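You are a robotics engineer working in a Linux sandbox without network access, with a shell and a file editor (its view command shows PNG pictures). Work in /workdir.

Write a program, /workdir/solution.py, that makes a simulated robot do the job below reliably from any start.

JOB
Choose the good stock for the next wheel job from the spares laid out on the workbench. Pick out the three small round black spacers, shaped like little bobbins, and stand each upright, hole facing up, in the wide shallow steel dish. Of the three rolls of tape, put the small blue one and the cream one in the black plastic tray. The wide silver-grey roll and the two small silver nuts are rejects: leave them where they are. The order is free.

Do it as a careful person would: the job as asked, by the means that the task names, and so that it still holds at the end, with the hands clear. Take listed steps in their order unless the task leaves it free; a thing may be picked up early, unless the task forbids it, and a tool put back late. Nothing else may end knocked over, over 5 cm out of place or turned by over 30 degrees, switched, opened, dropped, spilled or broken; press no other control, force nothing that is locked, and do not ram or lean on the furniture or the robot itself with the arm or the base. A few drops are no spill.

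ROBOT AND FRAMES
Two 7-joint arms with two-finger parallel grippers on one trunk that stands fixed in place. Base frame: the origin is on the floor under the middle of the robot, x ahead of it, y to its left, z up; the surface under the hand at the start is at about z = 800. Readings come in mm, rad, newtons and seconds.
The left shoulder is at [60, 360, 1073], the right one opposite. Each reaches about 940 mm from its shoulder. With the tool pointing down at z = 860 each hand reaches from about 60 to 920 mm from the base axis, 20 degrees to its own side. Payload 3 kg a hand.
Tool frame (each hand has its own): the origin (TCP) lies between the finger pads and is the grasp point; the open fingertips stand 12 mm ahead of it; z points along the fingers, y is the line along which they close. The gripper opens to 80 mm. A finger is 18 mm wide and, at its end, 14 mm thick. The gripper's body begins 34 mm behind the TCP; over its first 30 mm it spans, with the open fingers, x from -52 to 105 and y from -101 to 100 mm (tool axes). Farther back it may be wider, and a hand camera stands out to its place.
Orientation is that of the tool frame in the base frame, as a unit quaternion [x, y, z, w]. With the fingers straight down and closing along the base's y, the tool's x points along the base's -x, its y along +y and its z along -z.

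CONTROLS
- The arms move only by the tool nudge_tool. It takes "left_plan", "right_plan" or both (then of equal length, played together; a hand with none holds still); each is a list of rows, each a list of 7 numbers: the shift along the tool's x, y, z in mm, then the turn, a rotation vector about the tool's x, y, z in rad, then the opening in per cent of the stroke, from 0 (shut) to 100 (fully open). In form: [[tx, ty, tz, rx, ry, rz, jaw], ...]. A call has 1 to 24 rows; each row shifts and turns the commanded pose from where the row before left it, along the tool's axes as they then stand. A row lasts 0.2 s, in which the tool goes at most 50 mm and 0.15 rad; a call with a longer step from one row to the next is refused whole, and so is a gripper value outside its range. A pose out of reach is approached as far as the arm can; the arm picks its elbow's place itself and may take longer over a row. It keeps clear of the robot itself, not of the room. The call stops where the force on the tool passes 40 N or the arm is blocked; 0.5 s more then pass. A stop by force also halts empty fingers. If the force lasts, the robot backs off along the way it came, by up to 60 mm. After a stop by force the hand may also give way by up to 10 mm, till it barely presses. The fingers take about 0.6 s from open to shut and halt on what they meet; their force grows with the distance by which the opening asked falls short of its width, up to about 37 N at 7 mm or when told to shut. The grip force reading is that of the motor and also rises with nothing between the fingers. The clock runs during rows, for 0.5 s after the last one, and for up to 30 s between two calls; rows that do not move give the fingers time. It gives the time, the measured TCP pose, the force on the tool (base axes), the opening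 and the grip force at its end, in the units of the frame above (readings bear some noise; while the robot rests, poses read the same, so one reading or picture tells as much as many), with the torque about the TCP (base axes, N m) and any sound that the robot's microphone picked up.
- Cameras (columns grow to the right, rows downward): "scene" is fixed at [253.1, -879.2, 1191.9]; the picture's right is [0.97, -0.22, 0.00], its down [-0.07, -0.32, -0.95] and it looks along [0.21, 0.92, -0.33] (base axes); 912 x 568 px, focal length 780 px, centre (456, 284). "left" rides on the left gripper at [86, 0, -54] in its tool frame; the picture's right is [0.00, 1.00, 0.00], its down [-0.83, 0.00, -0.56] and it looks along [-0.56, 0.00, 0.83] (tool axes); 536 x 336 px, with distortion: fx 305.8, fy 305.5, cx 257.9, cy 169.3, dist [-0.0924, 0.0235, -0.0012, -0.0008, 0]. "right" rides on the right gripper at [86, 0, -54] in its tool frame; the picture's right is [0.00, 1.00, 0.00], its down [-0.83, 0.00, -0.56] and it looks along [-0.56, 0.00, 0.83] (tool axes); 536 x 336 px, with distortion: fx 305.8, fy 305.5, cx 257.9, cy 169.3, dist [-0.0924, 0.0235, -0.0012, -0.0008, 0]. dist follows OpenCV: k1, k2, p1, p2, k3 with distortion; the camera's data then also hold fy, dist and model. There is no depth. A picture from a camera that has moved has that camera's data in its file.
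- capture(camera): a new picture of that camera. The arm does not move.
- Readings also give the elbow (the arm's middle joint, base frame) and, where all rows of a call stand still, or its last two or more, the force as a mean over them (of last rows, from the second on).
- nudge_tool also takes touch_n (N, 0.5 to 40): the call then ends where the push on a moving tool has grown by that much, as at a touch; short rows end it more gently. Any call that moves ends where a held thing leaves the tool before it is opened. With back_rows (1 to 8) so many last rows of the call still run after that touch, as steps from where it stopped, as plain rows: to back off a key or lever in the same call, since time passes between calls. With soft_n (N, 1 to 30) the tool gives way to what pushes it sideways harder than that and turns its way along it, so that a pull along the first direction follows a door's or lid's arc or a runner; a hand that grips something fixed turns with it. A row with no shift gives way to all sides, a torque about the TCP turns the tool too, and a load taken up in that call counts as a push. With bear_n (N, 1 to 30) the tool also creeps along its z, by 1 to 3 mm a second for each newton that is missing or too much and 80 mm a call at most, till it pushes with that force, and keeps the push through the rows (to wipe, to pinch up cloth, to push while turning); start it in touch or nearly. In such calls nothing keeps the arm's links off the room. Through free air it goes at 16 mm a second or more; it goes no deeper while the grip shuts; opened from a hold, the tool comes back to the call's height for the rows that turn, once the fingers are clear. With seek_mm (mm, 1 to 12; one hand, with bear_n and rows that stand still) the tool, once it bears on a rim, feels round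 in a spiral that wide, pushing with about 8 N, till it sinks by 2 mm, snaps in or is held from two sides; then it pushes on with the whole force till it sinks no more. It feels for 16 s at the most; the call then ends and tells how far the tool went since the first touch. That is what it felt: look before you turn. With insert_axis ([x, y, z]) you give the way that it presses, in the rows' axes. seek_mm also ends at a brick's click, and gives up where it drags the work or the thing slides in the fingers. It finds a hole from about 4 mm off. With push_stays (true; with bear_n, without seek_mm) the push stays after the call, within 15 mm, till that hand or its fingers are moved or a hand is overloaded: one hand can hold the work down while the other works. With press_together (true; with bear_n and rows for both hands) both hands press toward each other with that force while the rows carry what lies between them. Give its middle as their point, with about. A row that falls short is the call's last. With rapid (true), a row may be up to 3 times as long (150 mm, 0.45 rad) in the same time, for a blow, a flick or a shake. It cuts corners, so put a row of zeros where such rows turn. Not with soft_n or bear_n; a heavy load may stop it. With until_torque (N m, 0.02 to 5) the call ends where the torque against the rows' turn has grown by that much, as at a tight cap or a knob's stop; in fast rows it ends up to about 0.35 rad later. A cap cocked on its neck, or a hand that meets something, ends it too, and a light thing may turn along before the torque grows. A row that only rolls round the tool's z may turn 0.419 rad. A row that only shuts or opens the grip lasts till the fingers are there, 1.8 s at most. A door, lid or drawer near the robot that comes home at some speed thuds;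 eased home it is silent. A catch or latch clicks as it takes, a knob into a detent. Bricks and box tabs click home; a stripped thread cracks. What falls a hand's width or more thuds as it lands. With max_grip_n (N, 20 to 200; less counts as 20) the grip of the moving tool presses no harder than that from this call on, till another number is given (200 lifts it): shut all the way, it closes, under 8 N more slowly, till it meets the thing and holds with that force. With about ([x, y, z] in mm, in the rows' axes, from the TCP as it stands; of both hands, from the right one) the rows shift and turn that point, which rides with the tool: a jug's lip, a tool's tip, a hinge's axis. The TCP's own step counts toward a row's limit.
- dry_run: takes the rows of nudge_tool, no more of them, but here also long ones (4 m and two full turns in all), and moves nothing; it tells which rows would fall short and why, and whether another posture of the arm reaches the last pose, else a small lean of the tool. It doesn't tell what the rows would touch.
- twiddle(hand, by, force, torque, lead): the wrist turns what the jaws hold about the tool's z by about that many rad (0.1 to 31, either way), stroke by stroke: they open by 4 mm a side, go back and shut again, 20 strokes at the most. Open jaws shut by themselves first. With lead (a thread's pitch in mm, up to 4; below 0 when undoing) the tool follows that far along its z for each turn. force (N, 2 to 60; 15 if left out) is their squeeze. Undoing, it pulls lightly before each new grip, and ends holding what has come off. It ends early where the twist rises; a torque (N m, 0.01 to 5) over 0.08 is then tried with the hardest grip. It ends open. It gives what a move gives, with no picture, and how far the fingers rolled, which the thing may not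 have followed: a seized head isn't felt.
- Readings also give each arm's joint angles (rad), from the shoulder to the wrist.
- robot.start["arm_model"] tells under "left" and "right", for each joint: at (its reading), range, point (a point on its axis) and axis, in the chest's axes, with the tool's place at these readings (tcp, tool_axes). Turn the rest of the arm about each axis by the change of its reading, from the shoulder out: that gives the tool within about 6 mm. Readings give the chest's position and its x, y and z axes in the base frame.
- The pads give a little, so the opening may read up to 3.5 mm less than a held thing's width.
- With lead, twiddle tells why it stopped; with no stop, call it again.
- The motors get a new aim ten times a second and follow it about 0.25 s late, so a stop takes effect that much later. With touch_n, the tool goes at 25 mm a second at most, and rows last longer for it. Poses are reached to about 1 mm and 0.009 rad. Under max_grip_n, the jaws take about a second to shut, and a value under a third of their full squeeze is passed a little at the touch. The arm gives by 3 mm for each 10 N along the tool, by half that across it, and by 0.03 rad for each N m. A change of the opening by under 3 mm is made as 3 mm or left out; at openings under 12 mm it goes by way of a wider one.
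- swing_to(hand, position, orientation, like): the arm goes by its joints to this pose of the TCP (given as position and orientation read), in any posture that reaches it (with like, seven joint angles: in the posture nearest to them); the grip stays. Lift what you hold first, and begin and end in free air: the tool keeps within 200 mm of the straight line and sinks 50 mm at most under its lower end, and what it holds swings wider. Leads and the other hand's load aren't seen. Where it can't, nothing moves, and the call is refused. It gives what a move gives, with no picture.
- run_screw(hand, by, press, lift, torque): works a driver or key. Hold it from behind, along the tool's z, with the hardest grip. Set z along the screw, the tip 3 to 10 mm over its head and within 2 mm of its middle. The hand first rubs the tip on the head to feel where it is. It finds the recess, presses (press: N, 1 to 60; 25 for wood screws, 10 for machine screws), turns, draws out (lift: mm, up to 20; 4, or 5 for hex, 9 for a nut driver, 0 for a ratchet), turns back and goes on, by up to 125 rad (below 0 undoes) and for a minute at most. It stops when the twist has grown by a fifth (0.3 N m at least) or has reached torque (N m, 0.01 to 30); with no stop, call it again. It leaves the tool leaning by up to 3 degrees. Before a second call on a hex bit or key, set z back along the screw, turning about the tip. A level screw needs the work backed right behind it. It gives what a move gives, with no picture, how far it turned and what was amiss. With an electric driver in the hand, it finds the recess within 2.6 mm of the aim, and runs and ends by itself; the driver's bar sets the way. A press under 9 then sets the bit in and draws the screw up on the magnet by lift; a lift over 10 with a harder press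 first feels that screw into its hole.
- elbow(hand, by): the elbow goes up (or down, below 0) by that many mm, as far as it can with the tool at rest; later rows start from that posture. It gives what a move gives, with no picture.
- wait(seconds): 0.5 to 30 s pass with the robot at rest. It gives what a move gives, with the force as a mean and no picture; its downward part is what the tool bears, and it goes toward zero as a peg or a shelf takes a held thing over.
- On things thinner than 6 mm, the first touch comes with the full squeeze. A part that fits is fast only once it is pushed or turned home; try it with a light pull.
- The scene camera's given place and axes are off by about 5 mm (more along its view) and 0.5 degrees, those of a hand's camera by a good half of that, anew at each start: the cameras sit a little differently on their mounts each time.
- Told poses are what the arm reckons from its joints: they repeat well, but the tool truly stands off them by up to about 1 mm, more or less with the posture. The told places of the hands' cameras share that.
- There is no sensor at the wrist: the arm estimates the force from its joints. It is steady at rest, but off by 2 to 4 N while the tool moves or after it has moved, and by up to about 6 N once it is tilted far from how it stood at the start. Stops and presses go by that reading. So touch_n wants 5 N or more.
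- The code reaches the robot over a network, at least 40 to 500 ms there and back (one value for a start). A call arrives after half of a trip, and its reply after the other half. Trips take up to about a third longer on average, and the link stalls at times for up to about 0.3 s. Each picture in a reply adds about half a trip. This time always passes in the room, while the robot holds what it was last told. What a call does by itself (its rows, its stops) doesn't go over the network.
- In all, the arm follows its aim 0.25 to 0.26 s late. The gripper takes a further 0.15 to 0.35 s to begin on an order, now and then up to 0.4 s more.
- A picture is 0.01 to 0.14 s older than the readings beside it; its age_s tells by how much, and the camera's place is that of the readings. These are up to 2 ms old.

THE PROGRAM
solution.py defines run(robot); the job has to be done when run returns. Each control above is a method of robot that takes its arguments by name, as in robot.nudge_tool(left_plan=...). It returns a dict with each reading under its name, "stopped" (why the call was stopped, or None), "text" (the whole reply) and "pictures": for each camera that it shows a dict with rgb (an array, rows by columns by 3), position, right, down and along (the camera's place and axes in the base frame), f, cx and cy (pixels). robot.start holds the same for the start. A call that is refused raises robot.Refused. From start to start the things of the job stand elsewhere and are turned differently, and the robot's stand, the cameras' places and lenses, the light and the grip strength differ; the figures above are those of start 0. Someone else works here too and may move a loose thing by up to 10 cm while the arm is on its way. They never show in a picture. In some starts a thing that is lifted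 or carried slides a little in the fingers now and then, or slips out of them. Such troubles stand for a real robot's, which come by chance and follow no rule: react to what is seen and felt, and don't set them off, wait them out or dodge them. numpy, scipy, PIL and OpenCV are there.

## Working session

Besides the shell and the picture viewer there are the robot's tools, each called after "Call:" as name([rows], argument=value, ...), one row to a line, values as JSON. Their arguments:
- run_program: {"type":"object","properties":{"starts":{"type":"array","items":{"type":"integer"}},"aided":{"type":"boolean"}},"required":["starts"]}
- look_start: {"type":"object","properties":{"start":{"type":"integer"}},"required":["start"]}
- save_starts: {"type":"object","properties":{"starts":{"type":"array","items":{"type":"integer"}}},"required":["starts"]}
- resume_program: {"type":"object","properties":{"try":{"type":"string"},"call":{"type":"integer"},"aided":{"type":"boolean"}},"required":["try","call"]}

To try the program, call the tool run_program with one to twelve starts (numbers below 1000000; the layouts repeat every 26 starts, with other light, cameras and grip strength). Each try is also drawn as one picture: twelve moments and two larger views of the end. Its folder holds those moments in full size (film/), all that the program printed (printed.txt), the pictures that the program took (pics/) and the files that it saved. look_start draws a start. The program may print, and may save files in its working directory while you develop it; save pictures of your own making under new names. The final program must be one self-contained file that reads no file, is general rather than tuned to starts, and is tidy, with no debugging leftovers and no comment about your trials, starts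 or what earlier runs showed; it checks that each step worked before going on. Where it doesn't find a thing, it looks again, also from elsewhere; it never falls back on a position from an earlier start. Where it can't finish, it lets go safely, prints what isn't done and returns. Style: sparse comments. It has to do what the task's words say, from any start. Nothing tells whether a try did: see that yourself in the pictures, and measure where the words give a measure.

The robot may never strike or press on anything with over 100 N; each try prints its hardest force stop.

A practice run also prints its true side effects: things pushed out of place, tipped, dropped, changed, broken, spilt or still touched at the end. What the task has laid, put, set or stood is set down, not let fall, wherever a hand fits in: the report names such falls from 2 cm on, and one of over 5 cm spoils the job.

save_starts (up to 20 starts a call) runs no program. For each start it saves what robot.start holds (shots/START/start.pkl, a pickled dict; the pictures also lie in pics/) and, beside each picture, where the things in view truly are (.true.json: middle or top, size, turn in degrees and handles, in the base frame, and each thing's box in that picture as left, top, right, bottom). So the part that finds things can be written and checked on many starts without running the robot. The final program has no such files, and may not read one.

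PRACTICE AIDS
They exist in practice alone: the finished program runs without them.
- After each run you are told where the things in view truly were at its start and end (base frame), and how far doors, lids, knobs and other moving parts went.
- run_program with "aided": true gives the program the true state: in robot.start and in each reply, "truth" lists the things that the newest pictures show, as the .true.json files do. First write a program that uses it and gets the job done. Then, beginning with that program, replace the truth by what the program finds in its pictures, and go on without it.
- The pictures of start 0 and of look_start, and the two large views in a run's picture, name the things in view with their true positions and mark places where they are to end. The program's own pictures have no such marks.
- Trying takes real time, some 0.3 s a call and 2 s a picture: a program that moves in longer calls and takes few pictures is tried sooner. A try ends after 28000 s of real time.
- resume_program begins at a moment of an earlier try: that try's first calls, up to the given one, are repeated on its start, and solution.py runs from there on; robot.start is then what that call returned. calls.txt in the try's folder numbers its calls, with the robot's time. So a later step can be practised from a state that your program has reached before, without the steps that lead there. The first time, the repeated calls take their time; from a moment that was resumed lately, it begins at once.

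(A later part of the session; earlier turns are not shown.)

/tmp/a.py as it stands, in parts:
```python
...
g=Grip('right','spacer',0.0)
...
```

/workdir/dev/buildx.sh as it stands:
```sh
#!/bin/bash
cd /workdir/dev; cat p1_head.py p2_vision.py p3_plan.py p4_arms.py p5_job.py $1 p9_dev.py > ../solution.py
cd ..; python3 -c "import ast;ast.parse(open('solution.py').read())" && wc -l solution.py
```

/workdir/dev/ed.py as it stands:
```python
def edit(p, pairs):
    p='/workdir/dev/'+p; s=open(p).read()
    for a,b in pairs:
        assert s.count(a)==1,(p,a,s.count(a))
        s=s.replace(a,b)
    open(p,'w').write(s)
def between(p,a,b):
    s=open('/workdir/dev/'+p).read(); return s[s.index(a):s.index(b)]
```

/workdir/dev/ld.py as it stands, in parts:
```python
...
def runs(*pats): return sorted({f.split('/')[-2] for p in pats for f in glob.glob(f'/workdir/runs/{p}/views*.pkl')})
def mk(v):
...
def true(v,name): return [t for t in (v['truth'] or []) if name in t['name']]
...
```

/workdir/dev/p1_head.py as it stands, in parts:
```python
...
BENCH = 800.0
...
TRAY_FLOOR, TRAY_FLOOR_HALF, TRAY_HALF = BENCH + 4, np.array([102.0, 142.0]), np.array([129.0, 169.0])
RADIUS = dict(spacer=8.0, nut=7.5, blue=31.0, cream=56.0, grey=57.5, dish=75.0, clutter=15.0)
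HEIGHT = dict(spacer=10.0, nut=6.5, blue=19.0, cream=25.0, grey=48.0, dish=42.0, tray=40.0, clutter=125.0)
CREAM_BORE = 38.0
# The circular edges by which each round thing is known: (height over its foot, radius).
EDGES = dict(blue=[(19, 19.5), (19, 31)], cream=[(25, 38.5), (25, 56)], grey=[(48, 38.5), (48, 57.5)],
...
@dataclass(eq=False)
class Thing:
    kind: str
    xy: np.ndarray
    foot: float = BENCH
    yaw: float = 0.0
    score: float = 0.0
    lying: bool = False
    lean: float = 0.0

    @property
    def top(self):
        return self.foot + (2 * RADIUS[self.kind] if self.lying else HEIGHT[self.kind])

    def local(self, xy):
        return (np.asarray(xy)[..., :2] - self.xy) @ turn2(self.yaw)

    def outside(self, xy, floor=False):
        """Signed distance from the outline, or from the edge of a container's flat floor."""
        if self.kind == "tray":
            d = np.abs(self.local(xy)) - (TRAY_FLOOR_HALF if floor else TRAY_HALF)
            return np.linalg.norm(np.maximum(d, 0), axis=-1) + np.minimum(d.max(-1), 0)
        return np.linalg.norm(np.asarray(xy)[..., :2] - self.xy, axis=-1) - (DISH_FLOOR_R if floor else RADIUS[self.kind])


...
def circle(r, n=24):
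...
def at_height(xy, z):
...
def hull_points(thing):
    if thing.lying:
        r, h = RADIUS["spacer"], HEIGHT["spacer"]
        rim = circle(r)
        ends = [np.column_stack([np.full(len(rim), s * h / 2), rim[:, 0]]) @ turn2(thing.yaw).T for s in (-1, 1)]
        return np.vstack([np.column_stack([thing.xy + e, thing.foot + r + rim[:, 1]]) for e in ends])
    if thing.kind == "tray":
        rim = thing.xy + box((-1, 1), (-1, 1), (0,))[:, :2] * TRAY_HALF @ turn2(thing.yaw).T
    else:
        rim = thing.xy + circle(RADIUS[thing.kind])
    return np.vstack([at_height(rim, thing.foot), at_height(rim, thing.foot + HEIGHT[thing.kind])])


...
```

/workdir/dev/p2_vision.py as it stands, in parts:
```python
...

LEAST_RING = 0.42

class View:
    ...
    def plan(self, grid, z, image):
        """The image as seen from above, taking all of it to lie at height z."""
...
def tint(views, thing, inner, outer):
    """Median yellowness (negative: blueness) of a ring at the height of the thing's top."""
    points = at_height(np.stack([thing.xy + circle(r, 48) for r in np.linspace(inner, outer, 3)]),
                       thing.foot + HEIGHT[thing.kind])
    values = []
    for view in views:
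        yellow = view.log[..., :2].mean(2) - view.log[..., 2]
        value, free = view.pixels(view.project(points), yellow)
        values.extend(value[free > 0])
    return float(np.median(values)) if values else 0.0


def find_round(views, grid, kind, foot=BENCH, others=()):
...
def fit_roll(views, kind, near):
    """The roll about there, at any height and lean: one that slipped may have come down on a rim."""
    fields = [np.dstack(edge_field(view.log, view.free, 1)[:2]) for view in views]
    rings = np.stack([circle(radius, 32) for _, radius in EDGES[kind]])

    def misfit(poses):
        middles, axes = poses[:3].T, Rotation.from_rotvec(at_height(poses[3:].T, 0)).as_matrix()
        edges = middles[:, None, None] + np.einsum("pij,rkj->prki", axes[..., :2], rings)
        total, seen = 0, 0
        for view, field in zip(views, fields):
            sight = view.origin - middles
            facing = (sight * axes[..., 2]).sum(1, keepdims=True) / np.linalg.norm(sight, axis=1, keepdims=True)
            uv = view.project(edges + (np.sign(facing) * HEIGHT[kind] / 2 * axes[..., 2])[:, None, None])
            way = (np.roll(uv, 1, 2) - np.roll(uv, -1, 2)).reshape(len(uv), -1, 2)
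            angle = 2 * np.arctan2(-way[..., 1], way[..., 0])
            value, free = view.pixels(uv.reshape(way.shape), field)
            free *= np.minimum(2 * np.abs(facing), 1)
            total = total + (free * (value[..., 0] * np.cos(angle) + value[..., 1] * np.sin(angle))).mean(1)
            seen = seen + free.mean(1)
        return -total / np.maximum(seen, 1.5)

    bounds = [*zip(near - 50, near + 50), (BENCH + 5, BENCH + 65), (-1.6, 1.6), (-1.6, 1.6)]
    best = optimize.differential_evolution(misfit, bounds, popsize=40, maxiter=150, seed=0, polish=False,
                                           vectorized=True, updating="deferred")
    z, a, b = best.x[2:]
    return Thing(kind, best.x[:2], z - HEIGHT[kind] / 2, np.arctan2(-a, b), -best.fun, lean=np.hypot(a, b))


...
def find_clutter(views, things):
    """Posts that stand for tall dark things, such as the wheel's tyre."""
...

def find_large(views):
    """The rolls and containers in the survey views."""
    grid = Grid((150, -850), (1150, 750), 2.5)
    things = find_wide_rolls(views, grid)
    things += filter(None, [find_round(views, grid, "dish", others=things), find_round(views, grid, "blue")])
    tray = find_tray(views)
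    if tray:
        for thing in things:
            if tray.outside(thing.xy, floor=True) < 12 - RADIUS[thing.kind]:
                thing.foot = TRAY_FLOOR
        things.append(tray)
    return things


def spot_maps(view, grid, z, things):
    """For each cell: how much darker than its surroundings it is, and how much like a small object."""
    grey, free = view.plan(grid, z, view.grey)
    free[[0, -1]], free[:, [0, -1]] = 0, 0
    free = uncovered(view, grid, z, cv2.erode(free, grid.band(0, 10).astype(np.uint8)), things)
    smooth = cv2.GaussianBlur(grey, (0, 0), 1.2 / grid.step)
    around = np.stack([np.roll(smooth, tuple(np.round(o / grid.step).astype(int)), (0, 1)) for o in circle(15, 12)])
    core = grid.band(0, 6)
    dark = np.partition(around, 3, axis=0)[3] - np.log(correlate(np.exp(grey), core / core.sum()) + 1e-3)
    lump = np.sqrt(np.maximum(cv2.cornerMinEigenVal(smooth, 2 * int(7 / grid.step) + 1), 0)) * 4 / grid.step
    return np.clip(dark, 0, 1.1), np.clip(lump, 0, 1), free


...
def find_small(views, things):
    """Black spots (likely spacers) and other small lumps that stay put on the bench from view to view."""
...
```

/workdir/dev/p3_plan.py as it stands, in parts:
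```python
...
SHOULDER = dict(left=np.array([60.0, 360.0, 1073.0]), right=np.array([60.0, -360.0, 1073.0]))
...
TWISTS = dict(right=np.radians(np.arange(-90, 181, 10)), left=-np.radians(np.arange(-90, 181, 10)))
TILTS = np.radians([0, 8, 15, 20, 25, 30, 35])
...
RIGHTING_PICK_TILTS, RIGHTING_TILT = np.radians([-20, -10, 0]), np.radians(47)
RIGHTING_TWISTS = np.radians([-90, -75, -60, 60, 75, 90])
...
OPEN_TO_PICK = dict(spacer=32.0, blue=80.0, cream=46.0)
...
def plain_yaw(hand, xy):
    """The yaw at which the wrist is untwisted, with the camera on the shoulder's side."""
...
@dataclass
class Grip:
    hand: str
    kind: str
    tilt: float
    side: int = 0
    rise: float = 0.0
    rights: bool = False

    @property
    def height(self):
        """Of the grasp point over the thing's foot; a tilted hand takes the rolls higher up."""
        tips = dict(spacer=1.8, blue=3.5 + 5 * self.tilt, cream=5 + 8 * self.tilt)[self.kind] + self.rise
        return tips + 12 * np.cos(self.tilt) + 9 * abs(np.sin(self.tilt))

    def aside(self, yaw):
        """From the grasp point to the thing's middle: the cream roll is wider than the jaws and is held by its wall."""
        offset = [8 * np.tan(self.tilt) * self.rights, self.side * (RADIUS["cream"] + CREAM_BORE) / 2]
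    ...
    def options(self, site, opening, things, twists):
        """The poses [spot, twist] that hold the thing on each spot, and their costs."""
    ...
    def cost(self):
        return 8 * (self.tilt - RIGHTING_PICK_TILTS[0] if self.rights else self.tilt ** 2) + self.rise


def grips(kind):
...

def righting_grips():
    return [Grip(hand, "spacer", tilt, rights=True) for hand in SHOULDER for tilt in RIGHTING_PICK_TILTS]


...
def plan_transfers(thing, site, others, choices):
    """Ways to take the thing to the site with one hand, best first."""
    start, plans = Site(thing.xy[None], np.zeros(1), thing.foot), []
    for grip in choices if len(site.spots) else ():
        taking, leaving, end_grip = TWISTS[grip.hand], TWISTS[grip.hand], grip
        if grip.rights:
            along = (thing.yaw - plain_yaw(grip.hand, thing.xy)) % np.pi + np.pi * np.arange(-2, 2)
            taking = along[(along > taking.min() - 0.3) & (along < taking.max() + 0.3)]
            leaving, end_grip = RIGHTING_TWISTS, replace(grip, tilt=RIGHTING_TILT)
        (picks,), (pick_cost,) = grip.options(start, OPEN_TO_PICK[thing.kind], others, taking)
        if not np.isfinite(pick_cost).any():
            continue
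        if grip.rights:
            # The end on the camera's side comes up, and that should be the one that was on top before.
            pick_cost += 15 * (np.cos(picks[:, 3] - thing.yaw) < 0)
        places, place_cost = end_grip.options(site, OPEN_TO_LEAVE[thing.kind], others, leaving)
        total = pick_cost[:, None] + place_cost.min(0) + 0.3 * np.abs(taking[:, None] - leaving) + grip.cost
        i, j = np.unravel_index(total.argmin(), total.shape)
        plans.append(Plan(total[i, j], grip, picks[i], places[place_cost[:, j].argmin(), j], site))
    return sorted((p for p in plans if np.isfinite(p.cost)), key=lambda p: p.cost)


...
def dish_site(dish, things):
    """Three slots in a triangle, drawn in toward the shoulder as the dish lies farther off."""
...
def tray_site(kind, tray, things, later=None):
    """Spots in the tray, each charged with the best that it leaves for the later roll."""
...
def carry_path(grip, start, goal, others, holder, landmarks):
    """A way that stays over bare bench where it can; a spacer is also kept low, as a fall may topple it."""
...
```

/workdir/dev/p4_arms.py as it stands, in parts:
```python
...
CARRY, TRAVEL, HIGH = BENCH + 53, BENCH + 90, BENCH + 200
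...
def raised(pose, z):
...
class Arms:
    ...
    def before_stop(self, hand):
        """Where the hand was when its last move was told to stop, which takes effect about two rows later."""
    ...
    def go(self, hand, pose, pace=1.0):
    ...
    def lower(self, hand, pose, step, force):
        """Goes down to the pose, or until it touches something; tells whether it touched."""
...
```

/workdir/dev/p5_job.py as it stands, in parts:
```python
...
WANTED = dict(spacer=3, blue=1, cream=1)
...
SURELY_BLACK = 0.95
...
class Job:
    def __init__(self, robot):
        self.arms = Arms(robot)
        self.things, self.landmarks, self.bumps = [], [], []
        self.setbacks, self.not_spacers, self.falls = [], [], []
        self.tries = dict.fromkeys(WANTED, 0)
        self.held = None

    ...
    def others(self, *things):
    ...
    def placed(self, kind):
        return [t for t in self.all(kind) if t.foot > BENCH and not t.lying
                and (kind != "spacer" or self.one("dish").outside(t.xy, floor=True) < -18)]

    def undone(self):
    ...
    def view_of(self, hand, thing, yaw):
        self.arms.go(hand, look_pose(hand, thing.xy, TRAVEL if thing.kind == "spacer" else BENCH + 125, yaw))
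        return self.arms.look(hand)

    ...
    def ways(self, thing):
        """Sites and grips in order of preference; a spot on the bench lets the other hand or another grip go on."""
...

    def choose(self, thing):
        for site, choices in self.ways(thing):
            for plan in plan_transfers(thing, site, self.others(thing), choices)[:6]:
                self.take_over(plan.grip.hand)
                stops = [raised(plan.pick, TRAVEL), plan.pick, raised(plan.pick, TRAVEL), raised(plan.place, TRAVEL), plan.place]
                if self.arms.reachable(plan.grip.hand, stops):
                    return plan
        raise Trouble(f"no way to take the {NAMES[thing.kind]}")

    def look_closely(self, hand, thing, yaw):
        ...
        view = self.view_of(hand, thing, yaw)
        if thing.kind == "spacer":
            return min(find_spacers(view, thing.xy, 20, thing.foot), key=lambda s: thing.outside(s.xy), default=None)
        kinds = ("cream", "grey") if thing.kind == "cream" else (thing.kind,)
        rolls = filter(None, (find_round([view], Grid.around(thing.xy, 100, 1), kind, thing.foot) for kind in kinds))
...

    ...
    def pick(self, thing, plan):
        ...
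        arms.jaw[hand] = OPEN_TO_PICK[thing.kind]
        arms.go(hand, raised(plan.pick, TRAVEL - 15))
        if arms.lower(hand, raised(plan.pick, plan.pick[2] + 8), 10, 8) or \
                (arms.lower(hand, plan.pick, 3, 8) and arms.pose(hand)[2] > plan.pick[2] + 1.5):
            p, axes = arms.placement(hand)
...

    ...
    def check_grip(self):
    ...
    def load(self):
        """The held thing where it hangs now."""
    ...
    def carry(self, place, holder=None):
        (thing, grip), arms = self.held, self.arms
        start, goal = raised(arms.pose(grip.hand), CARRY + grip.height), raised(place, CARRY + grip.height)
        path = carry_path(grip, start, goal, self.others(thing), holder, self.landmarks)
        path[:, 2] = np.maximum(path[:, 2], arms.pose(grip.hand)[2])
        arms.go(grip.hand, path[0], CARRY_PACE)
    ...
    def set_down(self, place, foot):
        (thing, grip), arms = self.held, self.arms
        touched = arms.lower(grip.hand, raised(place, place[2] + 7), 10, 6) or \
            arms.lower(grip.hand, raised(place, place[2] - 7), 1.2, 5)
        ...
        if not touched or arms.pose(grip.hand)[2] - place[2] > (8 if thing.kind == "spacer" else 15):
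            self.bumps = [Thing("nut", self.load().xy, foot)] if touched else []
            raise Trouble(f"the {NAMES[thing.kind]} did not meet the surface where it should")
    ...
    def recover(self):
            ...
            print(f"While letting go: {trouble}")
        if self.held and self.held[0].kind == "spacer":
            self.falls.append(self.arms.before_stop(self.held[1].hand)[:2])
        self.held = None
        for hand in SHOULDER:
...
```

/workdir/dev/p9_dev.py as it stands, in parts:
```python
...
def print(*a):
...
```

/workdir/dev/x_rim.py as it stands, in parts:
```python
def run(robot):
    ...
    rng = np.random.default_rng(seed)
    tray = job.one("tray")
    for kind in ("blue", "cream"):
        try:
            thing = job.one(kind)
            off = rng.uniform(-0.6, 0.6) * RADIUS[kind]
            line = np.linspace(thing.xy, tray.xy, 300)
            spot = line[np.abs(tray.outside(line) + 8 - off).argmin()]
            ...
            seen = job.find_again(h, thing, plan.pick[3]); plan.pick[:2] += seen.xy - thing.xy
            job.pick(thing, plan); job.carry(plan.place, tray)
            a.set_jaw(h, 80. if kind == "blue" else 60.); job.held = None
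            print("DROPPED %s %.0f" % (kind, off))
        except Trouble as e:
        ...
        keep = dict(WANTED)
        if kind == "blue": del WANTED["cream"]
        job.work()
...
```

```bash
cd /workdir && python3 - <<'E'
exec(open('/workdir/dev/ed.py').read())
edit('p1_head.py',[
('''class Thing:
''','''class Thing:
    """A spacer may be lying and a roll may lean; its top then points along yaw."""
'''),
('''        return self.foot + (2 * RADIUS[self.kind] if self.lying else HEIGHT[self.kind])
''','''        if self.lean:
            return self.foot + HEIGHT[self.kind] + RADIUS[self.kind] * np.sin(self.lean)
        return self.foot + (2 * RADIUS[self.kind] if self.lying else HEIGHT[self.kind])

    @property
    def perched(self):
        return self.kind in ROLLS and (self.lean > 0 or self.foot > TRAY_FLOOR + 13)
'''),
('CREAM_BORE = 38.0\n','ROLLS, CREAM_BORE = ("blue", "cream"), 38.0\n'),
('at_height(rim, thing.foot + HEIGHT[thing.kind])','at_height(rim, thing.top)'),
])
edit('p2_vision.py',[
('''        return -total / np.maximum(seen, 1.5)''','''        return -total / np.maximum(seen, 0.6 if len(views) == 1 else 1.5)'''),
('''    return Thing(kind, best.x[:2], z - HEIGHT[kind] / 2, np.arctan2(-a, b), -best.fun, lean=np.hypot(a, b))
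''','''    lean = np.hypot(a, b) if np.hypot(a, b) > 0.26 else 0.0
    return Thing(kind, best.x[:2], z - HEIGHT[kind] / 2, np.arctan2(-a, b), -best.fun, lean=lean)
'''),
('''    points = at_height(np.stack([thing.xy + circle(r, 48) for r in np.linspace(inner, outer, 3)]),
                       thing.foot + HEIGHT[thing.kind])
''','''    points = at_height(np.stack([thing.xy + circle(r, 48) for r in np.linspace(inner, outer, 3)]), thing.top)
'''),
('''def find_large(views):
    """The rolls and containers in the survey views."""
''','''def find_large(views, falls):
    """The rolls and containers in the survey views; falls tells where each kind last slipped from a hand."""
'''),
('''        things.append(tray)
    return things
''','''        things.append(tray)
    for kind in ROLLS:
        places = [t.xy for t in things if t.kind == kind] + falls[kind][-1:]
        roll = max((fit_roll(views, kind, xy) for xy in places), key=lambda t: t.score, default=None)
        if roll and roll.perched and roll.score > LEAST_FIT:
            things = [t for t in things if t.kind != kind] + [roll]
    return things
'''),
('LEAST_RING = 0.42','LEAST_RING, LEAST_FIT = 0.42, 0.6'),
])
edit('p3_plan.py',[
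('''class Grip:
    hand: str''','''class Grip:
    """A way to hold a thing; the tilt changes by swing on the way, to right what lies or leans."""
    hand: str'''),
('''    rights: bool = False

''','''    swing: float = 0.0

    @property
    def rights(self):
        return self.kind == "spacer" and self.swing > 0

'''),
('''        return 8 * (self.tilt - RIGHTING_PICK_TILTS[0] if self.rights else self.tilt ** 2) + self.rise
''','''        return 8 * (self.tilt - RIGHTING_PICK_TILTS[0] if self.rights else (self.tilt + max(self.swing, 0)) ** 2) + self.rise
'''),
('''def righting_grips():
    return [Grip(hand, "spacer", tilt, rights=True) for hand in SHOULDER for tilt in RIGHTING_PICK_TILTS]
''','''def righting_grips(thing):
    if thing.lying:
        return [Grip(hand, "spacer", tilt, swing=RIGHTING_TILT - tilt) for hand in SHOULDER for tilt in RIGHTING_PICK_TILTS]
    swing = min(thing.lean, RIGHTING_TILT)
    return [replace(g, swing=s) for g in grips(thing.kind) for s in {swing, -swing} if -0.1 < g.tilt + s <= RIGHTING_TILT]
'''),
(between('p3_plan.py','    for grip in choices if len','        places, place_cost ='),
'''    around = [t for t in others if not (thing.perched and t.kind != "nut" and t.outside(thing.xy) < RADIUS[thing.kind])]
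    for grip in choices if len(site.spots) else ():
        taking, end_grip = TWISTS[grip.hand], replace(grip, tilt=grip.tilt + grip.swing)
        leaving = RIGHTING_TWISTS if end_grip.tilt > TILTS[-1] else taking
        if grip.swing:
            along = (thing.yaw - plain_yaw(grip.hand, thing.xy)) % np.pi + np.pi * np.arange(-2, 2)
            taking = along[(along > taking.min() - 0.3) & (along < taking.max() + 0.3)]
        (picks,), (pick_cost,) = grip.options(start, OPEN_TO_PICK[thing.kind], around, taking)
        # A swing forward brings up the end on the camera's side, and that should be the thing's top.
        pick_cost[grip.swing * np.cos(picks[:, 3] - thing.yaw) < 0] += 15 if thing.lying else np.inf
        if not np.isfinite(pick_cost).any():
            continue
'''),
])
edit('p5_job.py',[
('''        self.setbacks, self.not_spacers, self.falls = [], [], []
''','''        self.setbacks, self.not_spacers = [], []
        self.falls = {kind: [] for kind in WANTED}
'''),
('t.foot > BENCH and not t.lying\n','t.foot > BENCH and not t.lying and not t.perched\n'),
('find_large(views)','find_large(views, self.falls)'),
('else BENCH + 125, yaw','else thing.foot + 125, yaw'),
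(between('p5_job.py','        if thing.lying:\n            # A toppled','    def choose'),
'''        if thing.lying or thing.lean > 1.4:
            # A toppled thing's top points away from where it came down.
            fall = min(self.falls[thing.kind], key=thing.outside, default=thing.xy)
            thing.yaw += np.pi * (thing.local(fall)[0] > 0)
        if thing.kind in ROLLS:
            later = "cream" if thing.kind == "blue" and "cream" in self.undone() else None
            yield tray_site(thing.kind, self.one("tray"), others, later), righting_grips(thing)
        elif not thing.lying:
            yield dish_site(self.one("dish"), others), grips("spacer")
        yield bench, righting_grips(thing)
        if thing.lying or thing.lean:
            yield bench, grips(thing.kind)

'''),
('''        kinds = ("cream", "grey") if''','''        if thing.perched:
            seen = fit_roll([view], thing.kind, thing.xy)
            return replace(thing, xy=seen.xy) if seen.score > LEAST_RING and np.linalg.norm(seen.xy - thing.xy) < 20 else None
        kinds = ("cream", "grey") if'''),
('''        arms.go(hand, raised(plan.pick, TRAVEL - 15))
''','''        arms.go(hand, raised(plan.pick, max(TRAVEL - 15, thing.top + 30)))
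'''),
('plan.pick[2] + 1.5):','plan.pick[2] + (8 if thing.perched else 1.5)):'),
('''        start, goal = raised(arms.pose(grip.hand), CARRY + grip.height), raised(place, CARRY + grip.height)
        path = carry_path(grip, start, goal, self.others(thing), holder, self.landmarks)
''','''        z = CARRY + grip.height + thing.perched * (10 + RADIUS[thing.kind] * np.sin(thing.lean))
        path = carry_path(grip, raised(arms.pose(grip.hand), z), raised(place, z), self.others(thing), holder, self.landmarks)
'''),
(between('p5_job.py','        touched = arms.lower(grip.hand, raised(place, place[2] + 7)','            self.bumps = [Thing("nut", self.load()'),
'''        below, above = (7, 8) if thing.kind == "spacer" else (14, 35 if thing.lean else 15)
        touched = arms.lower(grip.hand, raised(place, place[2] + 7), 10, 6) or \\
            arms.lower(grip.hand, raised(place, place[2] - below), 1.2, 5)
        self.check_grip()
        if not touched or arms.pose(grip.hand)[2] > place[2] + above:
'''),
('''        if thing.lying:
            thing.lying, thing.yaw = False, 0.0
        thing.xy, thing.foot = self.load().xy, foot
''','''        thing.xy, thing.foot, thing.lying, thing.lean = self.load().xy, foot, False, 0.0
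'''),
('''        if self.held and self.held[0].kind == "spacer":
            self.falls.append(self.arms.before_stop(self.held[1].hand)[:2])
''','''        if self.held:
            thing, grip = self.held
            pose = self.arms.before_stop(grip.hand)
            self.falls[thing.kind].append(pose[:2] + grip.aside(pose[3]))
'''),
])
E
sed -i 's/find_large(views)/find_large(views,NOF)/' dev/ev[lpr].py /tmp/a.py; echo "NOF=dict(blue=[],cream=[])" >> dev/ld.py; grep -n find_large dev/*.py | grep -v "^dev/p"
cat > /tmp/c.py <<'E'
exec(open('/workdir/dev/ld.py').read())
from multiprocessing import Pool
cv2.setNumThreads(1)
def one(run):
    V=[v for v in load(run) if v['tag']=='survey']; out=[]; rng=np.random.default_rng(2); 
    for i in sorted({0,len(V)-8}):
        views=[mk(v) for v in V[i:i+8]]
        for kind,name in (('blue','insulating'),('cream','masking')):
            t=true(V[i+7],name)
            if not t: continue
            c=np.array(t[0]['centre']); r=fit_roll(views,kind,c[:2]+rng.uniform(-5,5,2))
            false=[]
            if i==0:
              for o in V[i+7]['truth']:
                if 'centre' in o and any(k in o['name'] for k in ('tape','dish','tray')) and name not in o['name']:
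                    f=fit_roll(views,kind,np.array(o['centre'][:2])+rng.uniform(-20,20,2))
                    if np.linalg.norm(f.xy-c[:2])>20: false.append(f"{o['name'][:7]}{f.score:.2f}{'P' if f.perched else ''}")
            out.append(f"{kind[0]} f{r.foot:.0f} l{np.degrees(r.lean):.0f} s{r.score:.2f}{' PERCHED' if r.perched else ''}{' FAR' if np.linalg.norm(r.xy-c[:2])>9 else ''} {' '.join(false)}")
    return run+' '+' | '.join(out)
with Pool(2) as P:
    for r in P.imap(one,runs('009*','012*','011*')): print(r)
E
time python3 /tmp/c.py
```

```text
dev/evl.py:6:        vs=[mk(v) for v in S[k:k+8]]; F=find_large(vs); out=[]
dev/evp.py:8:    large=find_large(views,NOF); clutter=find_clutter(views,large); spots,lumps=find_small(views,large)
dev/evr.py:19:        flat=[x for x in find_large(views,NOF) if x.kind==kind]
009_start1 b f796 l0 s0.92 masking0.49P duct ta0.46P parts t0.40P | c f794 l0 s0.85 insulat0.39P duct ta0.77P parts t0.41P | b f799 l0 s0.97  | c f801 l0 s0.96 
009_start11 b f797 l0 s0.93 masking0.55P duct ta0.42 parts t0.26P | c f794 l0 s0.86 insulat0.45P duct ta0.73P parts t0.26P | b f801 l0 s0.97  | c f802 l0 s0.98 
009_start4 b f796 l0 s0.94 masking0.61 duct ta0.56P parts t0.30P parts d0.45P | c f799 l0 s0.85 insulat0.47P duct ta0.77P parts t0.37P parts d0.49P | b f800 l0 s0.98  | c f800 l0 s0.98 
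009_start6 b f796 l0 s0.95 masking0.58P duct ta0.42P parts t0.31P | c f795 l0 s0.83 insulat0.50P duct ta0.76P parts t0.26P | b f801 l0 s0.98  | c f800 l0 s0.96 
009_start8 b f801 l0 s0.92 masking0.47P duct ta0.35P parts t0.40P | c f803 l0 s0.85 insulat0.42P duct ta0.72P parts t0.37P | b f806 l0 s0.97  | c f805 l0 s0.94 
011_start10 b f796 l0 s0.90 masking0.50P duct ta0.43P parts t0.16P parts d0.52P | c f793 l0 s0.83 insulat0.46P duct ta0.70 parts t0.22P parts d0.44P
011_start2 b f797 l0 s0.93 masking0.54P duct ta0.41P parts t0.23P | c f796 l0 s0.81 insulat0.48P duct ta0.72P parts t0.22P
012_start12 b f803 l0 s0.91 masking0.53P duct ta0.43P | c f800 l0 s0.77 insulat0.51P duct ta0.71P | b f807 l0 s0.95  | c f808 l0 s0.96 
012_start26 b f801 l0 s0.91 masking0.47 duct ta0.45P parts t0.23P parts d0.35P | c f799 l0 s0.85 insulat0.43P duct ta0.73P parts t0.32P parts d0.41P | b f805 l0 s0.95  | c f806 l0 s0.91 
012_start28 b f802 l0 s0.92 masking0.52P duct ta0.41P parts t0.26P | c f803 l0 s0.76 insulat0.47P duct ta0.71P parts t0.22P | b f808 l0 s0.92  | c f809 l0 s0.93 
012_start29 b f803 l0 s0.97 masking0.55 duct ta0.48P parts t0.30P | c f802 l0 s0.85 insulat0.48P duct ta0.79P parts t0.22P | b f806 l0 s0.95  | c f808 l0 s0.95 
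012_start30 b f801 l0 s0.94 masking0.48 duct ta0.46P parts t0.25P parts d0.48P | c f800 l0 s0.81 insulat0.45P duct ta0.73P parts t0.27P parts d0.44P | b f806 l0 s0.96  | c f810 l0 s0.93 
012_start31 b f796 l0 s0.94 masking0.57 duct ta0.42P parts t0.31P parts d0.47P | c f797 l0 s0.86 insulat0.44P duct ta0.75P parts t0.26P parts d0.44P | b f800 l0 s0.91  | c f802 l0 s0.91 
012_start36 b f796 l0 s0.94 masking0.50P duct ta0.46P parts t0.12P parts d0.48P | c f797 l0 s0.81 insulat0.46P duct ta0.71 parts t0.24P parts d0.47P | b f798 l0 s0.89  | c f801 l0 s0.88 
012_start9 b f800 l0 s0.86 masking0.47 duct ta0.40P parts t0.21P | c f801 l0 s0.80 insulat0.36P duct ta0.62P parts t0.26P | b f805 l0 s0.92  | c f811 l0 s0.96 
real	0m37.562s
user	1m9.777s
sys	0m1.232s
```

```bash
cd /workdir && python3 - <<'E'
exec(open('/workdir/dev/ed.py').read())
edit('p2_vision.py',[
('LEAST_FIT = 0.42, 0.6','LEAST_FIT = 0.42, 0.64'),
(between('p2_vision.py','    for kind in ROLLS:\n        places','def spot_maps'),
'''    for kind in ROLLS:
        roll = find_perched(views, kind, [t.xy for t in things if t.kind == kind] + falls[kind][-1:])
        if roll:
            things = [t for t in things if t.kind not in (kind, "grey")] + [roll]
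            things += filter(None, [find_round(views, grid, "grey", others=things)])
    return things


'''),
('''def find_large(''','''def find_perched(views, kind, places):
    """The roll, if it lies up on something or leans near one of the places; the grey roll's top would pass for that."""
    rolls = (fit_roll(views, kind, xy) for xy in places)
    best = max((r for r in rolls if r.lean or abs(r.top - BENCH - HEIGHT["grey"]) > 8.5), key=lambda r: r.score, default=None)
    return best if best and best.perched and best.score > LEAST_FIT else None


def find_large('''),
])
E
sed -i 's/find_large(vs)/find_large(vs,NOF)/' dev/evl.py; bash dev/buildx.sh x_rim.py; cat > /tmp/d.py <<'E'
exec(open('/workdir/dev/ld.py').read())
from multiprocessing import Pool
cv2.setNumThreads(1)
def one(run):
    V=[v for v in load(run) if v['tag']=='survey'][-8:]; views=[mk(v) for v in V]
    F=dict(spacer=[],blue=[np.array(true(V[-1],'insul')[0]['centre'][:2])+10],cream=[np.array(true(V[-1],'mask')[0]['centre'][:2])+10])
    large=find_large(views,F); clutter=find_clutter(views,large); spots,lumps=find_small(views,large)
    j=Job.__new__(Job); j.bumps=[];j.setbacks=[];j.not_spacers=[];j.tries=dict.fromkeys(WANTED,0);j.held=None;j.falls=F
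    j.landmarks=[t.xy for t in large]+[x.xy for x in spots if x.score>SURELY_BLACK]
    j.things=large+clutter+lumps+[x if x.score>SURELY_BLACK else replace(x,kind='nut') for x in spots]
    out=[f'{run} {large} {spots}']
    for t in large:
        if t.perched:
            t0=time.process_time()
            for site,ch in j.ways(t):
                P=plan_transfers(t,site,j.others(t),ch)
                if P: break
            out.append(f'   {t} {t.lean:.2f} '+(f'{P[0].grip} c{P[0].cost:.1f} {P[0].pick} {P[0].place} {site.holder}' if P else 'NONE')+f' {time.process_time()-t0:.1f}s')
    return '\n'.join(out)
with Pool(2) as P:
    for r in P.imap(one,runs('013*')): print(r)
E
python3 /tmp/d.py
```

```text
1240 solution.py
013_start0 [dish(514.4,-341.0,800|0.64), blue(815.0,232.3,804|0.82), tray(811.7,246.6,800,y167|0.77), cream(687.2,260.1,842|0.71), grey(414.9,131.2,800|0.70)] [spacer(398.4,-108.7,800|1.10), spacer(540.8,-33.6,800|1.10), spacer(339.0,229.8,800|1.10), spacer(891.8,-761.1,800|0.73), spacer(948.8,-789.3,800|0.71), spacer(976.6,-797.7,800|0.69), spacer(330.0,-343.8,800|0.66), spacer(933.2,-786.1,800|0.66), spacer(330.8,-359.0,800|0.64), spacer(328.9,-327.0,800|0.62)]
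   cream(687.2,260.1,842|0.71) 0.00 Grip(hand='left', kind='cream', tilt=np.float64(0.0), side=1, rise=0, swing=0.0) c2.0 [651.74 229.3  859.14   2.29   0.  ] [764.74 289.48 821.     2.39   0.  ] tray(811.7,246.6,800,y167|0.77) 0.8s
013_start10 [dish(738.6,-232.4,800|0.62), blue(813.6,335.0,804|0.91), tray(717.4,308.6,800,y129|0.65), cream(540.1,203.8,819|0.75), grey(442.7,-39.6,800|0.60)] [spacer(603.1,-143.1,800|1.10), spacer(618.8,96.4,800|1.08), spacer(394.7,185.5,800|1.04)]
   cream(540.1,203.8,819|0.75) 0.52 Grip(hand='left', kind='cream', tilt=np.float64(0.0), side=1, rise=0, swing=np.float64(0.5164590603051917)) c2.4 [567.89 165.9  835.51   3.78   0.  ] [749.22 263.9  828.01   3.92   0.52] tray(717.4,308.6,800,y129|0.65) 0.7s
013_start2 [dish(896.3,-433.3,800|0.69), tray(781.8,315.5,800,y147|0.77), cream(631.6,219.2,838|0.82), grey(530.1,-74.4,800|0.75)] [spacer(510.4,88.0,800|1.10), spacer(638.2,-151.3,800|1.10), spacer(765.3,-122.3,800|1.10), spacer(511.9,102.6,800|0.66), spacer(595.3,-74.1,800|0.61), spacer(907.2,-57.4,800|0.61)]
   cream(631.6,219.2,838|0.82) 0.00 Grip(hand='left', kind='cream', tilt=np.float64(0.0), side=1, rise=0, swing=0.0) c0.0 [620.31 173.61 855.1    2.9    0.  ] [822.2  289.02 821.     3.11   0.  ] tray(781.8,315.5,800,y147|0.77) 0.7s
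013_start3 [dish(467.6,-396.5,800|0.78), blue(816.5,222.7,804|0.88), tray(840.5,289.4,800,y159|0.83), cream(676.3,291.4,828|0.86), grey(454.9,57.9,800|0.75)] [spacer(443.0,445.2,800|1.10), spacer(576.0,249.2,800|1.10), spacer(584.7,-0.1,800|1.10), spacer(680.8,-757.9,800|0.86), spacer(260.4,446.3,800|0.78), spacer(347.7,456.4,800|0.73), spacer(307.0,452.1,800|0.73), spacer(264.2,393.6,800|0.72), spacer(340.2,-467.6,800|0.72), spacer(283.9,162.4,800|0.71)]
   cream(676.3,291.4,828|0.86) 0.57 Grip(hand='left', kind='cream', tilt=np.float64(0.0), side=1, rise=0, swing=np.float64(0.5700300603868684)) c3.2 [659.95 247.38 845.12   2.79   0.  ] [793.37 325.94 828.52   1.71   0.57] tray(840.5,289.4,800,y159|0.83) 0.8s
013_start4 [dish(853.2,-216.8,800|0.72), tray(638.9,419.8,800,y1|0.79), blue(605.2,303.4,822|0.81), cream(483.8,315.8,823|0.86), grey(396.3,15.6,800|0.73)] [spacer(477.1,118.2,800|1.10), spacer(499.0,85.1,800|1.10), spacer(755.4,-45.5,800|1.10), spacer(499.4,100.6,800|0.69), spacer(480.9,132.6,800|0.66), spacer(437.6,148.7,800|0.62), spacer(1021.5,584.9,800|0.60)]
   blue(605.2,303.4,822|0.81) 1.57 Grip(hand='left', kind='blue', tilt=np.float64(0.0), side=0, rise=0, swing=0.0) c0.8 [605.21 303.39 837.89   3.04   0.  ] [600.    75.   815.5    2.66   0.  ] None 0.8s
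   cream(483.8,315.8,823|0.86) 0.49 Grip(hand='left', kind='cream', tilt=np.float64(0.0), side=1, rise=0, swing=np.float64(0.49050220582214155)) c2.0 [485.36 268.78 840.15   3.17   0.  ] [628.46 382.39 827.75   3.44   0.49] tray(638.9,419.8,800,y1|0.79) 0.5s
013_start8 [cream(803.4,129.0,804|0.85), grey(559.6,-92.8,800|0.71), dish(873.5,-590.3,800|0.69), blue(731.7,32.6,804|0.86), tray(809.2,96.0,800,y150|0.74)] [spacer(463.6,43.0,800|1.10), spacer(653.2,-137.8,800|1.10), spacer(703.7,-192.4,800|1.09), spacer(470.7,56.6,800|0.75), spacer(579.4,-346.3,800|0.75), spacer(478.7,-134.9,800|0.67)]
```

```bash
cd /workdir && python3 - <<'E'
exec(open('/workdir/dev/ed.py').read())
edit('p2_vision.py',[
(between('p2_vision.py','def find_perched','    return best if best and best.perched'),
'''def find_perched(views, kind, places):
    """The roll, if it leans or lies up on something near one of the places."""
    rolls = [fit_roll(views, kind, xy) for xy in places]
    if kind == "cream":
        # The top of the grey roll would pass for a raised cream one.
        rolls = [r for r in rolls if r.lean or abs(r.top - BENCH - HEIGHT["grey"]) > 8.5]
    best = max(rolls, key=lambda r: r.score, default=None)
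'''),
])
s=open('/workdir/dev/x_rim.py').read()
s=s.replace('''    for kind in ("blue", "cream"):
        try:''','''    for kind in ("blue", "cream", "blue", "cream"):
        try:
            job.tries = dict(blue=4, cream=4, spacer=0)''').replace('np.linspace(thing.xy, tray.xy, 300)','np.linspace(home[kind], tray.xy, 300)').replace('''    tray = job.one("tray")''','''    tray = job.one("tray"); home = {k: job.one(k).xy for k in ROLLS}''').replace('''        if kind == "blue": del WANTED["cream"]''','''        if kind == "blue" and "cream" in job.undone(): del WANTED["cream"]''').replace('''job.held = None
            print''','''job.held = None; job.falls[kind].append(spot + rng.uniform(-15, 15, 2))
            print''').replace('rng.uniform(-0.6, 0.6)','rng.uniform(-0.8, 0.8)').replace('job.carry(plan.place, tray)','job.carry(plan.place, job.one("tray"))')
open('/workdir/dev/x_rim.py','w').write(s)
E
bash dev/buildx.sh x_rim.py
```

```text
1244 solution.py
```

Call:
run_program(starts=[0,2,3,4,8,10], aided=true)

```text
start 0: the program ran to its end; ended at 675 s after 338 calls; force stops 0; side effects: insulating tape tipped; picture: runs/014_start0/film.png
truly, at the start (base frame, mm): hub spacer middle [339.0, 227.0, 805.0], turned -152.0 degrees; dish top [517.0, -343.0, 814.0], turned -75.0 degrees; hub spacer middle [542.0, -36.0, 805.0], turned -107.0 degrees; hub spacer middle [398.0, -112.0, 805.0], turned -127.0 degrees; insulating tape middle [557.0, 55.0, 809.0], turned 65.0 degrees; tray top [809.0, 244.0, 804.0], turned 167.0 degrees; masking tape middle [428.0, 289.0, 812.0], turned -170.0 degrees; duct tape middle [415.0, 128.0, 824.0], turned 104.0 degrees; spare eight mm nut middle [598.0, 319.0, 803.0], turned 116.0 degrees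; spare eight mm nut middle [509.0, -83.0, 803.0], turned -176.0 degrees; parts dish middle [517.0, -343.0, 821.0], turned -75.0 degrees; parts tray middle [809.0, 244.0, 820.0], turned 167.0 degrees
truly, at the end (base frame, mm): hub spacer middle [339.0, 227.0, 805.0], turned -152.0 degrees; dish top [517.0, -343.0, 814.0], turned -75.0 degrees; hub spacer middle [542.0, -36.0, 805.0], turned -107.0 degrees; hub spacer middle [398.0, -112.0, 805.0], turned -127.0 degrees; insulating tape middle [650.0, 25.0, 831.0], turned 30.0 degrees; tray top [808.0, 241.0, 804.0], turned 168.0 degrees; masking tape middle [791.0, 313.0, 816.0], turned 162.0 degrees; duct tape middle [415.0, 128.0, 824.0], turned 104.0 degrees; spare eight mm nut middle [598.0, 319.0, 803.0], turned 116.0 degrees; spare eight mm nut middle [509.0, -83.0, 803.0], turned -176.0 degrees; parts dish middle [517.0, -343.0, 821.0], turned -75.0 degrees
truly, parts that move: degreaser spray trigger turns from 0 (shut) to 20 (open) degrees: -0 at the start, -0 to -0 on the way, -0 at the end
DROPPED blue -14 / DROPPED cream -34 / DROPPED blue -22 / no blue tape where one was expected / x row 5 (left hand): SLIP / Not done: 1 blue tape not in place in the tray

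start 2: the program ran to its end; ended at 1235 s after 550 calls; force stops 0; side effects: insulating tape tipped; picture: runs/014_start2/film.png
truly, at the start (base frame, mm): hub spacer middle [513.0, 87.0, 805.0], turned 48.0 degrees; dish top [899.0, -432.0, 814.0], turned 104.0 degrees; hub spacer middle [641.0, -152.0, 805.0], turned 156.0 degrees; hub spacer middle [768.0, -122.0, 805.0], turned 17.0 degrees; insulating tape middle [594.0, -251.0, 809.0], turned 152.0 degrees; tray top [783.0, 314.0, 804.0], turned -33.0 degrees; masking tape middle [405.0, 74.0, 812.0], turned 49.0 degrees; duct tape middle [534.0, -74.0, 824.0], turned 103.0 degrees; spare eight mm nut middle [684.0, -52.0, 803.0], turned 62.0 degrees; spare eight mm nut middle [912.0, -58.0, 803.0], turned 107.0 degrees; parts tray middle [783.0, 314.0, 820.0], turned -33.0 degrees
truly, at the end (base frame, mm): hub spacer middle [513.0, 87.0, 805.0], turned 48.0 degrees; dish top [899.0, -432.0, 814.0], turned 104.0 degrees; hub spacer middle [641.0, -152.0, 805.0], turned 156.0 degrees; hub spacer middle [768.0, -122.0, 805.0], turned 17.0 degrees; insulating tape middle [701.0, 127.0, 831.0], turned -36.0 degrees; tray top [783.0, 314.0, 804.0], turned -33.0 degrees; masking tape middle [827.0, 342.0, 816.0], turned 86.0 degrees; duct tape middle [534.0, -74.0, 824.0], turned 103.0 degrees; spare eight mm nut middle [684.0, -52.0, 803.0], turned 62.0 degrees; spare eight mm nut middle [912.0, -58.0, 803.0], turned 107.0 degrees
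x the fingers missed the blue tape / DROPPED cream 0 / DROPPED blue 23 / no blue tape where one was expected / no blue tape where one was expected / no blue tape where one was expected / no blue tape where one was expected / DROPPED cream 39 / no blue tape where one was expected / no blue tape where one was expected / no blue tape where one was expected / no blue tape where one was expected / Not done: 1 blue tape not in place in the tray

start 3: the program ran to its end; ended at 910 s after 465 calls; force stops 0; side effects: masking tape was let fall 3 cm into its place; picture: runs/014_start3/film.png
truly, at the start (base frame, mm): hub spacer middle [443.0, 445.0, 805.0], turned -2.0 degrees; hub spacer middle [577.0, 249.0, 805.0], turned 129.0 degrees; hub spacer middle [586.0, -1.0, 805.0], turned -12.0 degrees; insulating tape middle [461.0, -123.0, 809.0], turned -89.0 degrees; tray top [840.0, 288.0, 804.0], turned 159.0 degrees; masking tape middle [466.0, 274.0, 812.0], turned 162.0 degrees; duct tape middle [456.0, 58.0, 824.0], turned 95.0 degrees; spare eight mm nut middle [571.0, 376.0, 803.0], turned 31.0 degrees; spare eight mm nut middle [495.0, -39.0, 803.0], turned -141.0 degrees; wooden chock middle [717.0, -399.0, 838.0], turned -94.0 degrees
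truly, at the end (base frame, mm): hub spacer middle [443.0, 445.0, 805.0], turned -2.0 degrees; dish top [468.0, -396.0, 814.0], turned -156.0 degrees; hub spacer middle [577.0, 249.0, 805.0], turned 129.0 degrees; hub spacer middle [586.0, -1.0, 805.0], turned -12.0 degrees; insulating tape middle [761.0, 235.0, 813.0], turned -25.0 degrees; tray top [839.0, 288.0, 804.0], turned 159.0 degrees; masking tape middle [841.0, 293.0, 816.0], turned 176.0 degrees; duct tape middle [456.0, 58.0, 824.0], turned 95.0 degrees; spare eight mm nut middle [571.0, 376.0, 803.0], turned 31.0 degrees; spare eight mm nut middle [495.0, -39.0, 803.0], turned -141.0 degrees; parts dish middle [468.0, -396.0, 821.0], turned -156.0 degrees
truly, parts that move: freehub body turns from 0 (shut) to 360 (open) degrees: 0 at the start, 0 to 0 on the way, 0 at the end; degreaser spray trigger turns from 0 (shut) to 20 (open) degrees: -0 at the start, -0 to -0 on the way, -0 at the end
DROPPED blue -21 / the hand met something on its way down to the blue tape / no blue tape where one was expected / the hand met something on its way down to the blue tape / no blue tape where one was expected / DROPPED cream -16 / no blue tape where one was expected / no blue tape where one was expected / the fingers missed the cream tape / DROPPED blue 1 / x row 5 (left hand): SLIP / Done.

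start 4: the program ran to its end; ended at 1848 s after 857 calls; force stops 1, the hardest at 47 N; side effects: insulating tape tipped; picture: runs/014_start4/film.png
truly, at the start (base frame, mm): hub spacer middle [502.0, 85.0, 805.0], turned -61.0 degrees; dish top [858.0, -218.0, 814.0], turned -124.0 degrees; hub spacer middle [481.0, 118.0, 805.0], turned -1.0 degrees; hub spacer middle [759.0, -46.0, 805.0], turned 57.0 degrees; insulating tape middle [538.0, -82.0, 809.0], turned 117.0 degrees; tray top [644.0, 421.0, 804.0], turned 0.0 degrees; masking tape middle [282.0, 151.0, 812.0], turned -39.0 degrees; duct tape middle [400.0, 17.0, 824.0], turned -77.0 degrees; spare eight mm nut middle [566.0, 173.0, 803.0], turned -82.0 degrees; spare eight mm nut middle [441.0, 148.0, 803.0], turned 58.0 degrees; parts tray middle [644.0, 421.0, 820.0], turned 0.0 degrees; parts dish middle [858.0, -218.0, 821.0], turned -124.0 degrees
truly, at the end (base frame, mm): hub spacer middle [502.0, 85.0, 805.0], turned -61.0 degrees; dish top [858.0, -218.0, 814.0], turned -124.0 degrees; hub spacer middle [481.0, 118.0, 805.0], turned -1.0 degrees; hub spacer middle [759.0, -46.0, 805.0], turned 57.0 degrees; insulating tape middle [653.0, 293.0, 835.0], turned 172.0 degrees; tray top [644.0, 421.0, 804.0], turned 0.0 degrees; masking tape middle [640.0, 436.0, 816.0], turned 44.0 degrees; duct tape middle [400.0, 17.0, 824.0], turned -77.0 degrees; spare eight mm nut middle [566.0, 173.0, 803.0], turned -82.0 degrees; spare eight mm nut middle [441.0, 148.0, 803.0], turned 58.0 degrees
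truly, parts that move: degreaser spray trigger turns from 0 (shut) to 20 (open) degrees: -0 at the start, -0 to -0 on the way, -0 at the end; pump key slides from 0 (shut) to 2 (open) mm: -0 at the start, -0 to -0 on the way, -0 at the end
DROPPED blue -16 / no blue tape where one was expected / no blue tape where one was expected / no blue tape where one was expected / no blue tape where one was expected / DROPPED cream 19 / no blue tape where one was expected / no blue tape where one was expected / no blue tape where one was expected / no blue tape where one was expected / no cream tape where one was expected / x no blue tape where one was expected / no blue tape where one was expected / no blue tape where one was expected / no blue tape where one was expected / no blue tape where one was expected / DROPPED cream -38 / no blue tape where one was expected / no blue tape where one was expected / no blue tape where one was expected / no blue tape where one was expected / Not done: 1 blue tape not in place in the tray

start 8: the program ran to its end; ended at 564 s after 260 calls; force stops 0; side effects: insulating tape tipped; picture: runs/014_start8/film.png
truly, at the start (base frame, mm): hub spacer middle [654.0, -140.0, 805.0], turned -4.0 degrees; dish top [874.0, -589.0, 814.0], turned 51.0 degrees; hub spacer middle [463.0, 41.0, 805.0], turned 104.0 degrees; hub spacer middle [703.0, -193.0, 805.0], turned 134.0 degrees; insulating tape middle [511.0, -265.0, 809.0], turned -28.0 degrees; tray top [809.0, 94.0, 804.0], turned 151.0 degrees; masking tape middle [307.0, 2.0, 812.0], turned -144.0 degrees; duct tape middle [560.0, -95.0, 824.0], turned -49.0 degrees; spare eight mm nut middle [478.0, -136.0, 803.0], turned -68.0 degrees; spare eight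 mm nut middle [580.0, -349.0, 803.0], turned 33.0 degrees
truly, at the end (base frame, mm): hub spacer middle [654.0, -140.0, 805.0], turned -4.0 degrees; dish top [874.0, -589.0, 814.0], turned 51.0 degrees; hub spacer middle [463.0, 41.0, 805.0], turned 104.0 degrees; hub spacer middle [703.0, -193.0, 805.0], turned 134.0 degrees; insulating tape middle [755.0, 44.0, 813.0], turned 68.0 degrees; tray top [809.0, 94.0, 804.0], turned 151.0 degrees; masking tape middle [817.0, 155.0, 816.0], turned -73.0 degrees; duct tape middle [560.0, -95.0, 824.0], turned -49.0 degrees; spare eight mm nut middle [478.0, -136.0, 803.0], turned -68.0 degrees; spare eight mm nut middle [580.0, -349.0, 803.0], turned 33.0 degrees
truly, parts that move: degreaser spray trigger turns from 0 (shut) to 20 (open) degrees: -0 at the start, -0 to -0 on the way, -0 at the end
DROPPED blue -5 / DROPPED cream -31 / the cream tape did not meet the surface where it should / DROPPED blue -7 / x row 5 (left hand): SLIP / Done.

start 10: the program ran to its end; ended at 522 s after 272 calls; force stops 0; side effects: none; picture: runs/014_start10/film.png
truly, at the start (base frame, mm): hub spacer middle [612.0, 91.0, 805.0], turned -48.0 degrees; dish top [737.0, -233.0, 814.0], turned 125.0 degrees; hub spacer middle [393.0, 185.0, 805.0], turned -36.0 degrees; hub spacer middle [600.0, -144.0, 805.0], turned -51.0 degrees; insulating tape middle [546.0, -100.0, 809.0], turned 134.0 degrees; tray top [715.0, 303.0, 804.0], turned 129.0 degrees; masking tape middle [307.0, 70.0, 812.0], turned 34.0 degrees; duct tape middle [442.0, -38.0, 824.0], turned -51.0 degrees; spare eight mm nut middle [405.0, 83.0, 803.0], turned 7.0 degrees; spare eight mm nut middle [593.0, -50.0, 803.0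], turned 164.0 degrees; parts dish middle [737.0, -233.0, 821.0], turned 125.0 degrees; parts tray middle [715.0, 303.0, 820.0], turned 129.0 degrees
truly, at the end (base frame, mm): hub spacer middle [587.0, 51.0, 805.0], turned -42.0 degrees; dish top [737.0, -233.0, 814.0], turned 125.0 degrees; hub spacer middle [393.0, 185.0, 805.0], turned -36.0 degrees; hub spacer middle [600.0, -144.0, 805.0], turned -51.0 degrees; insulating tape middle [763.0, 325.0, 813.0], turned -152.0 degrees; tray top [715.0, 303.0, 804.0], turned 129.0 degrees; masking tape middle [679.0, 266.0, 816.0], turned 48.0 degrees; duct tape middle [442.0, -38.0, 824.0], turned -51.0 degrees; spare eight mm nut middle [405.0, 83.0, 803.0], turned 7.0 degrees; spare eight mm nut middle [597.0, -48.0, 803.0], turned 169.0 degrees
x row 6 (right hand): SLIP / DROPPED cream 31 / DROPPED blue 19 / DROPPED cream -40 / Done.
```

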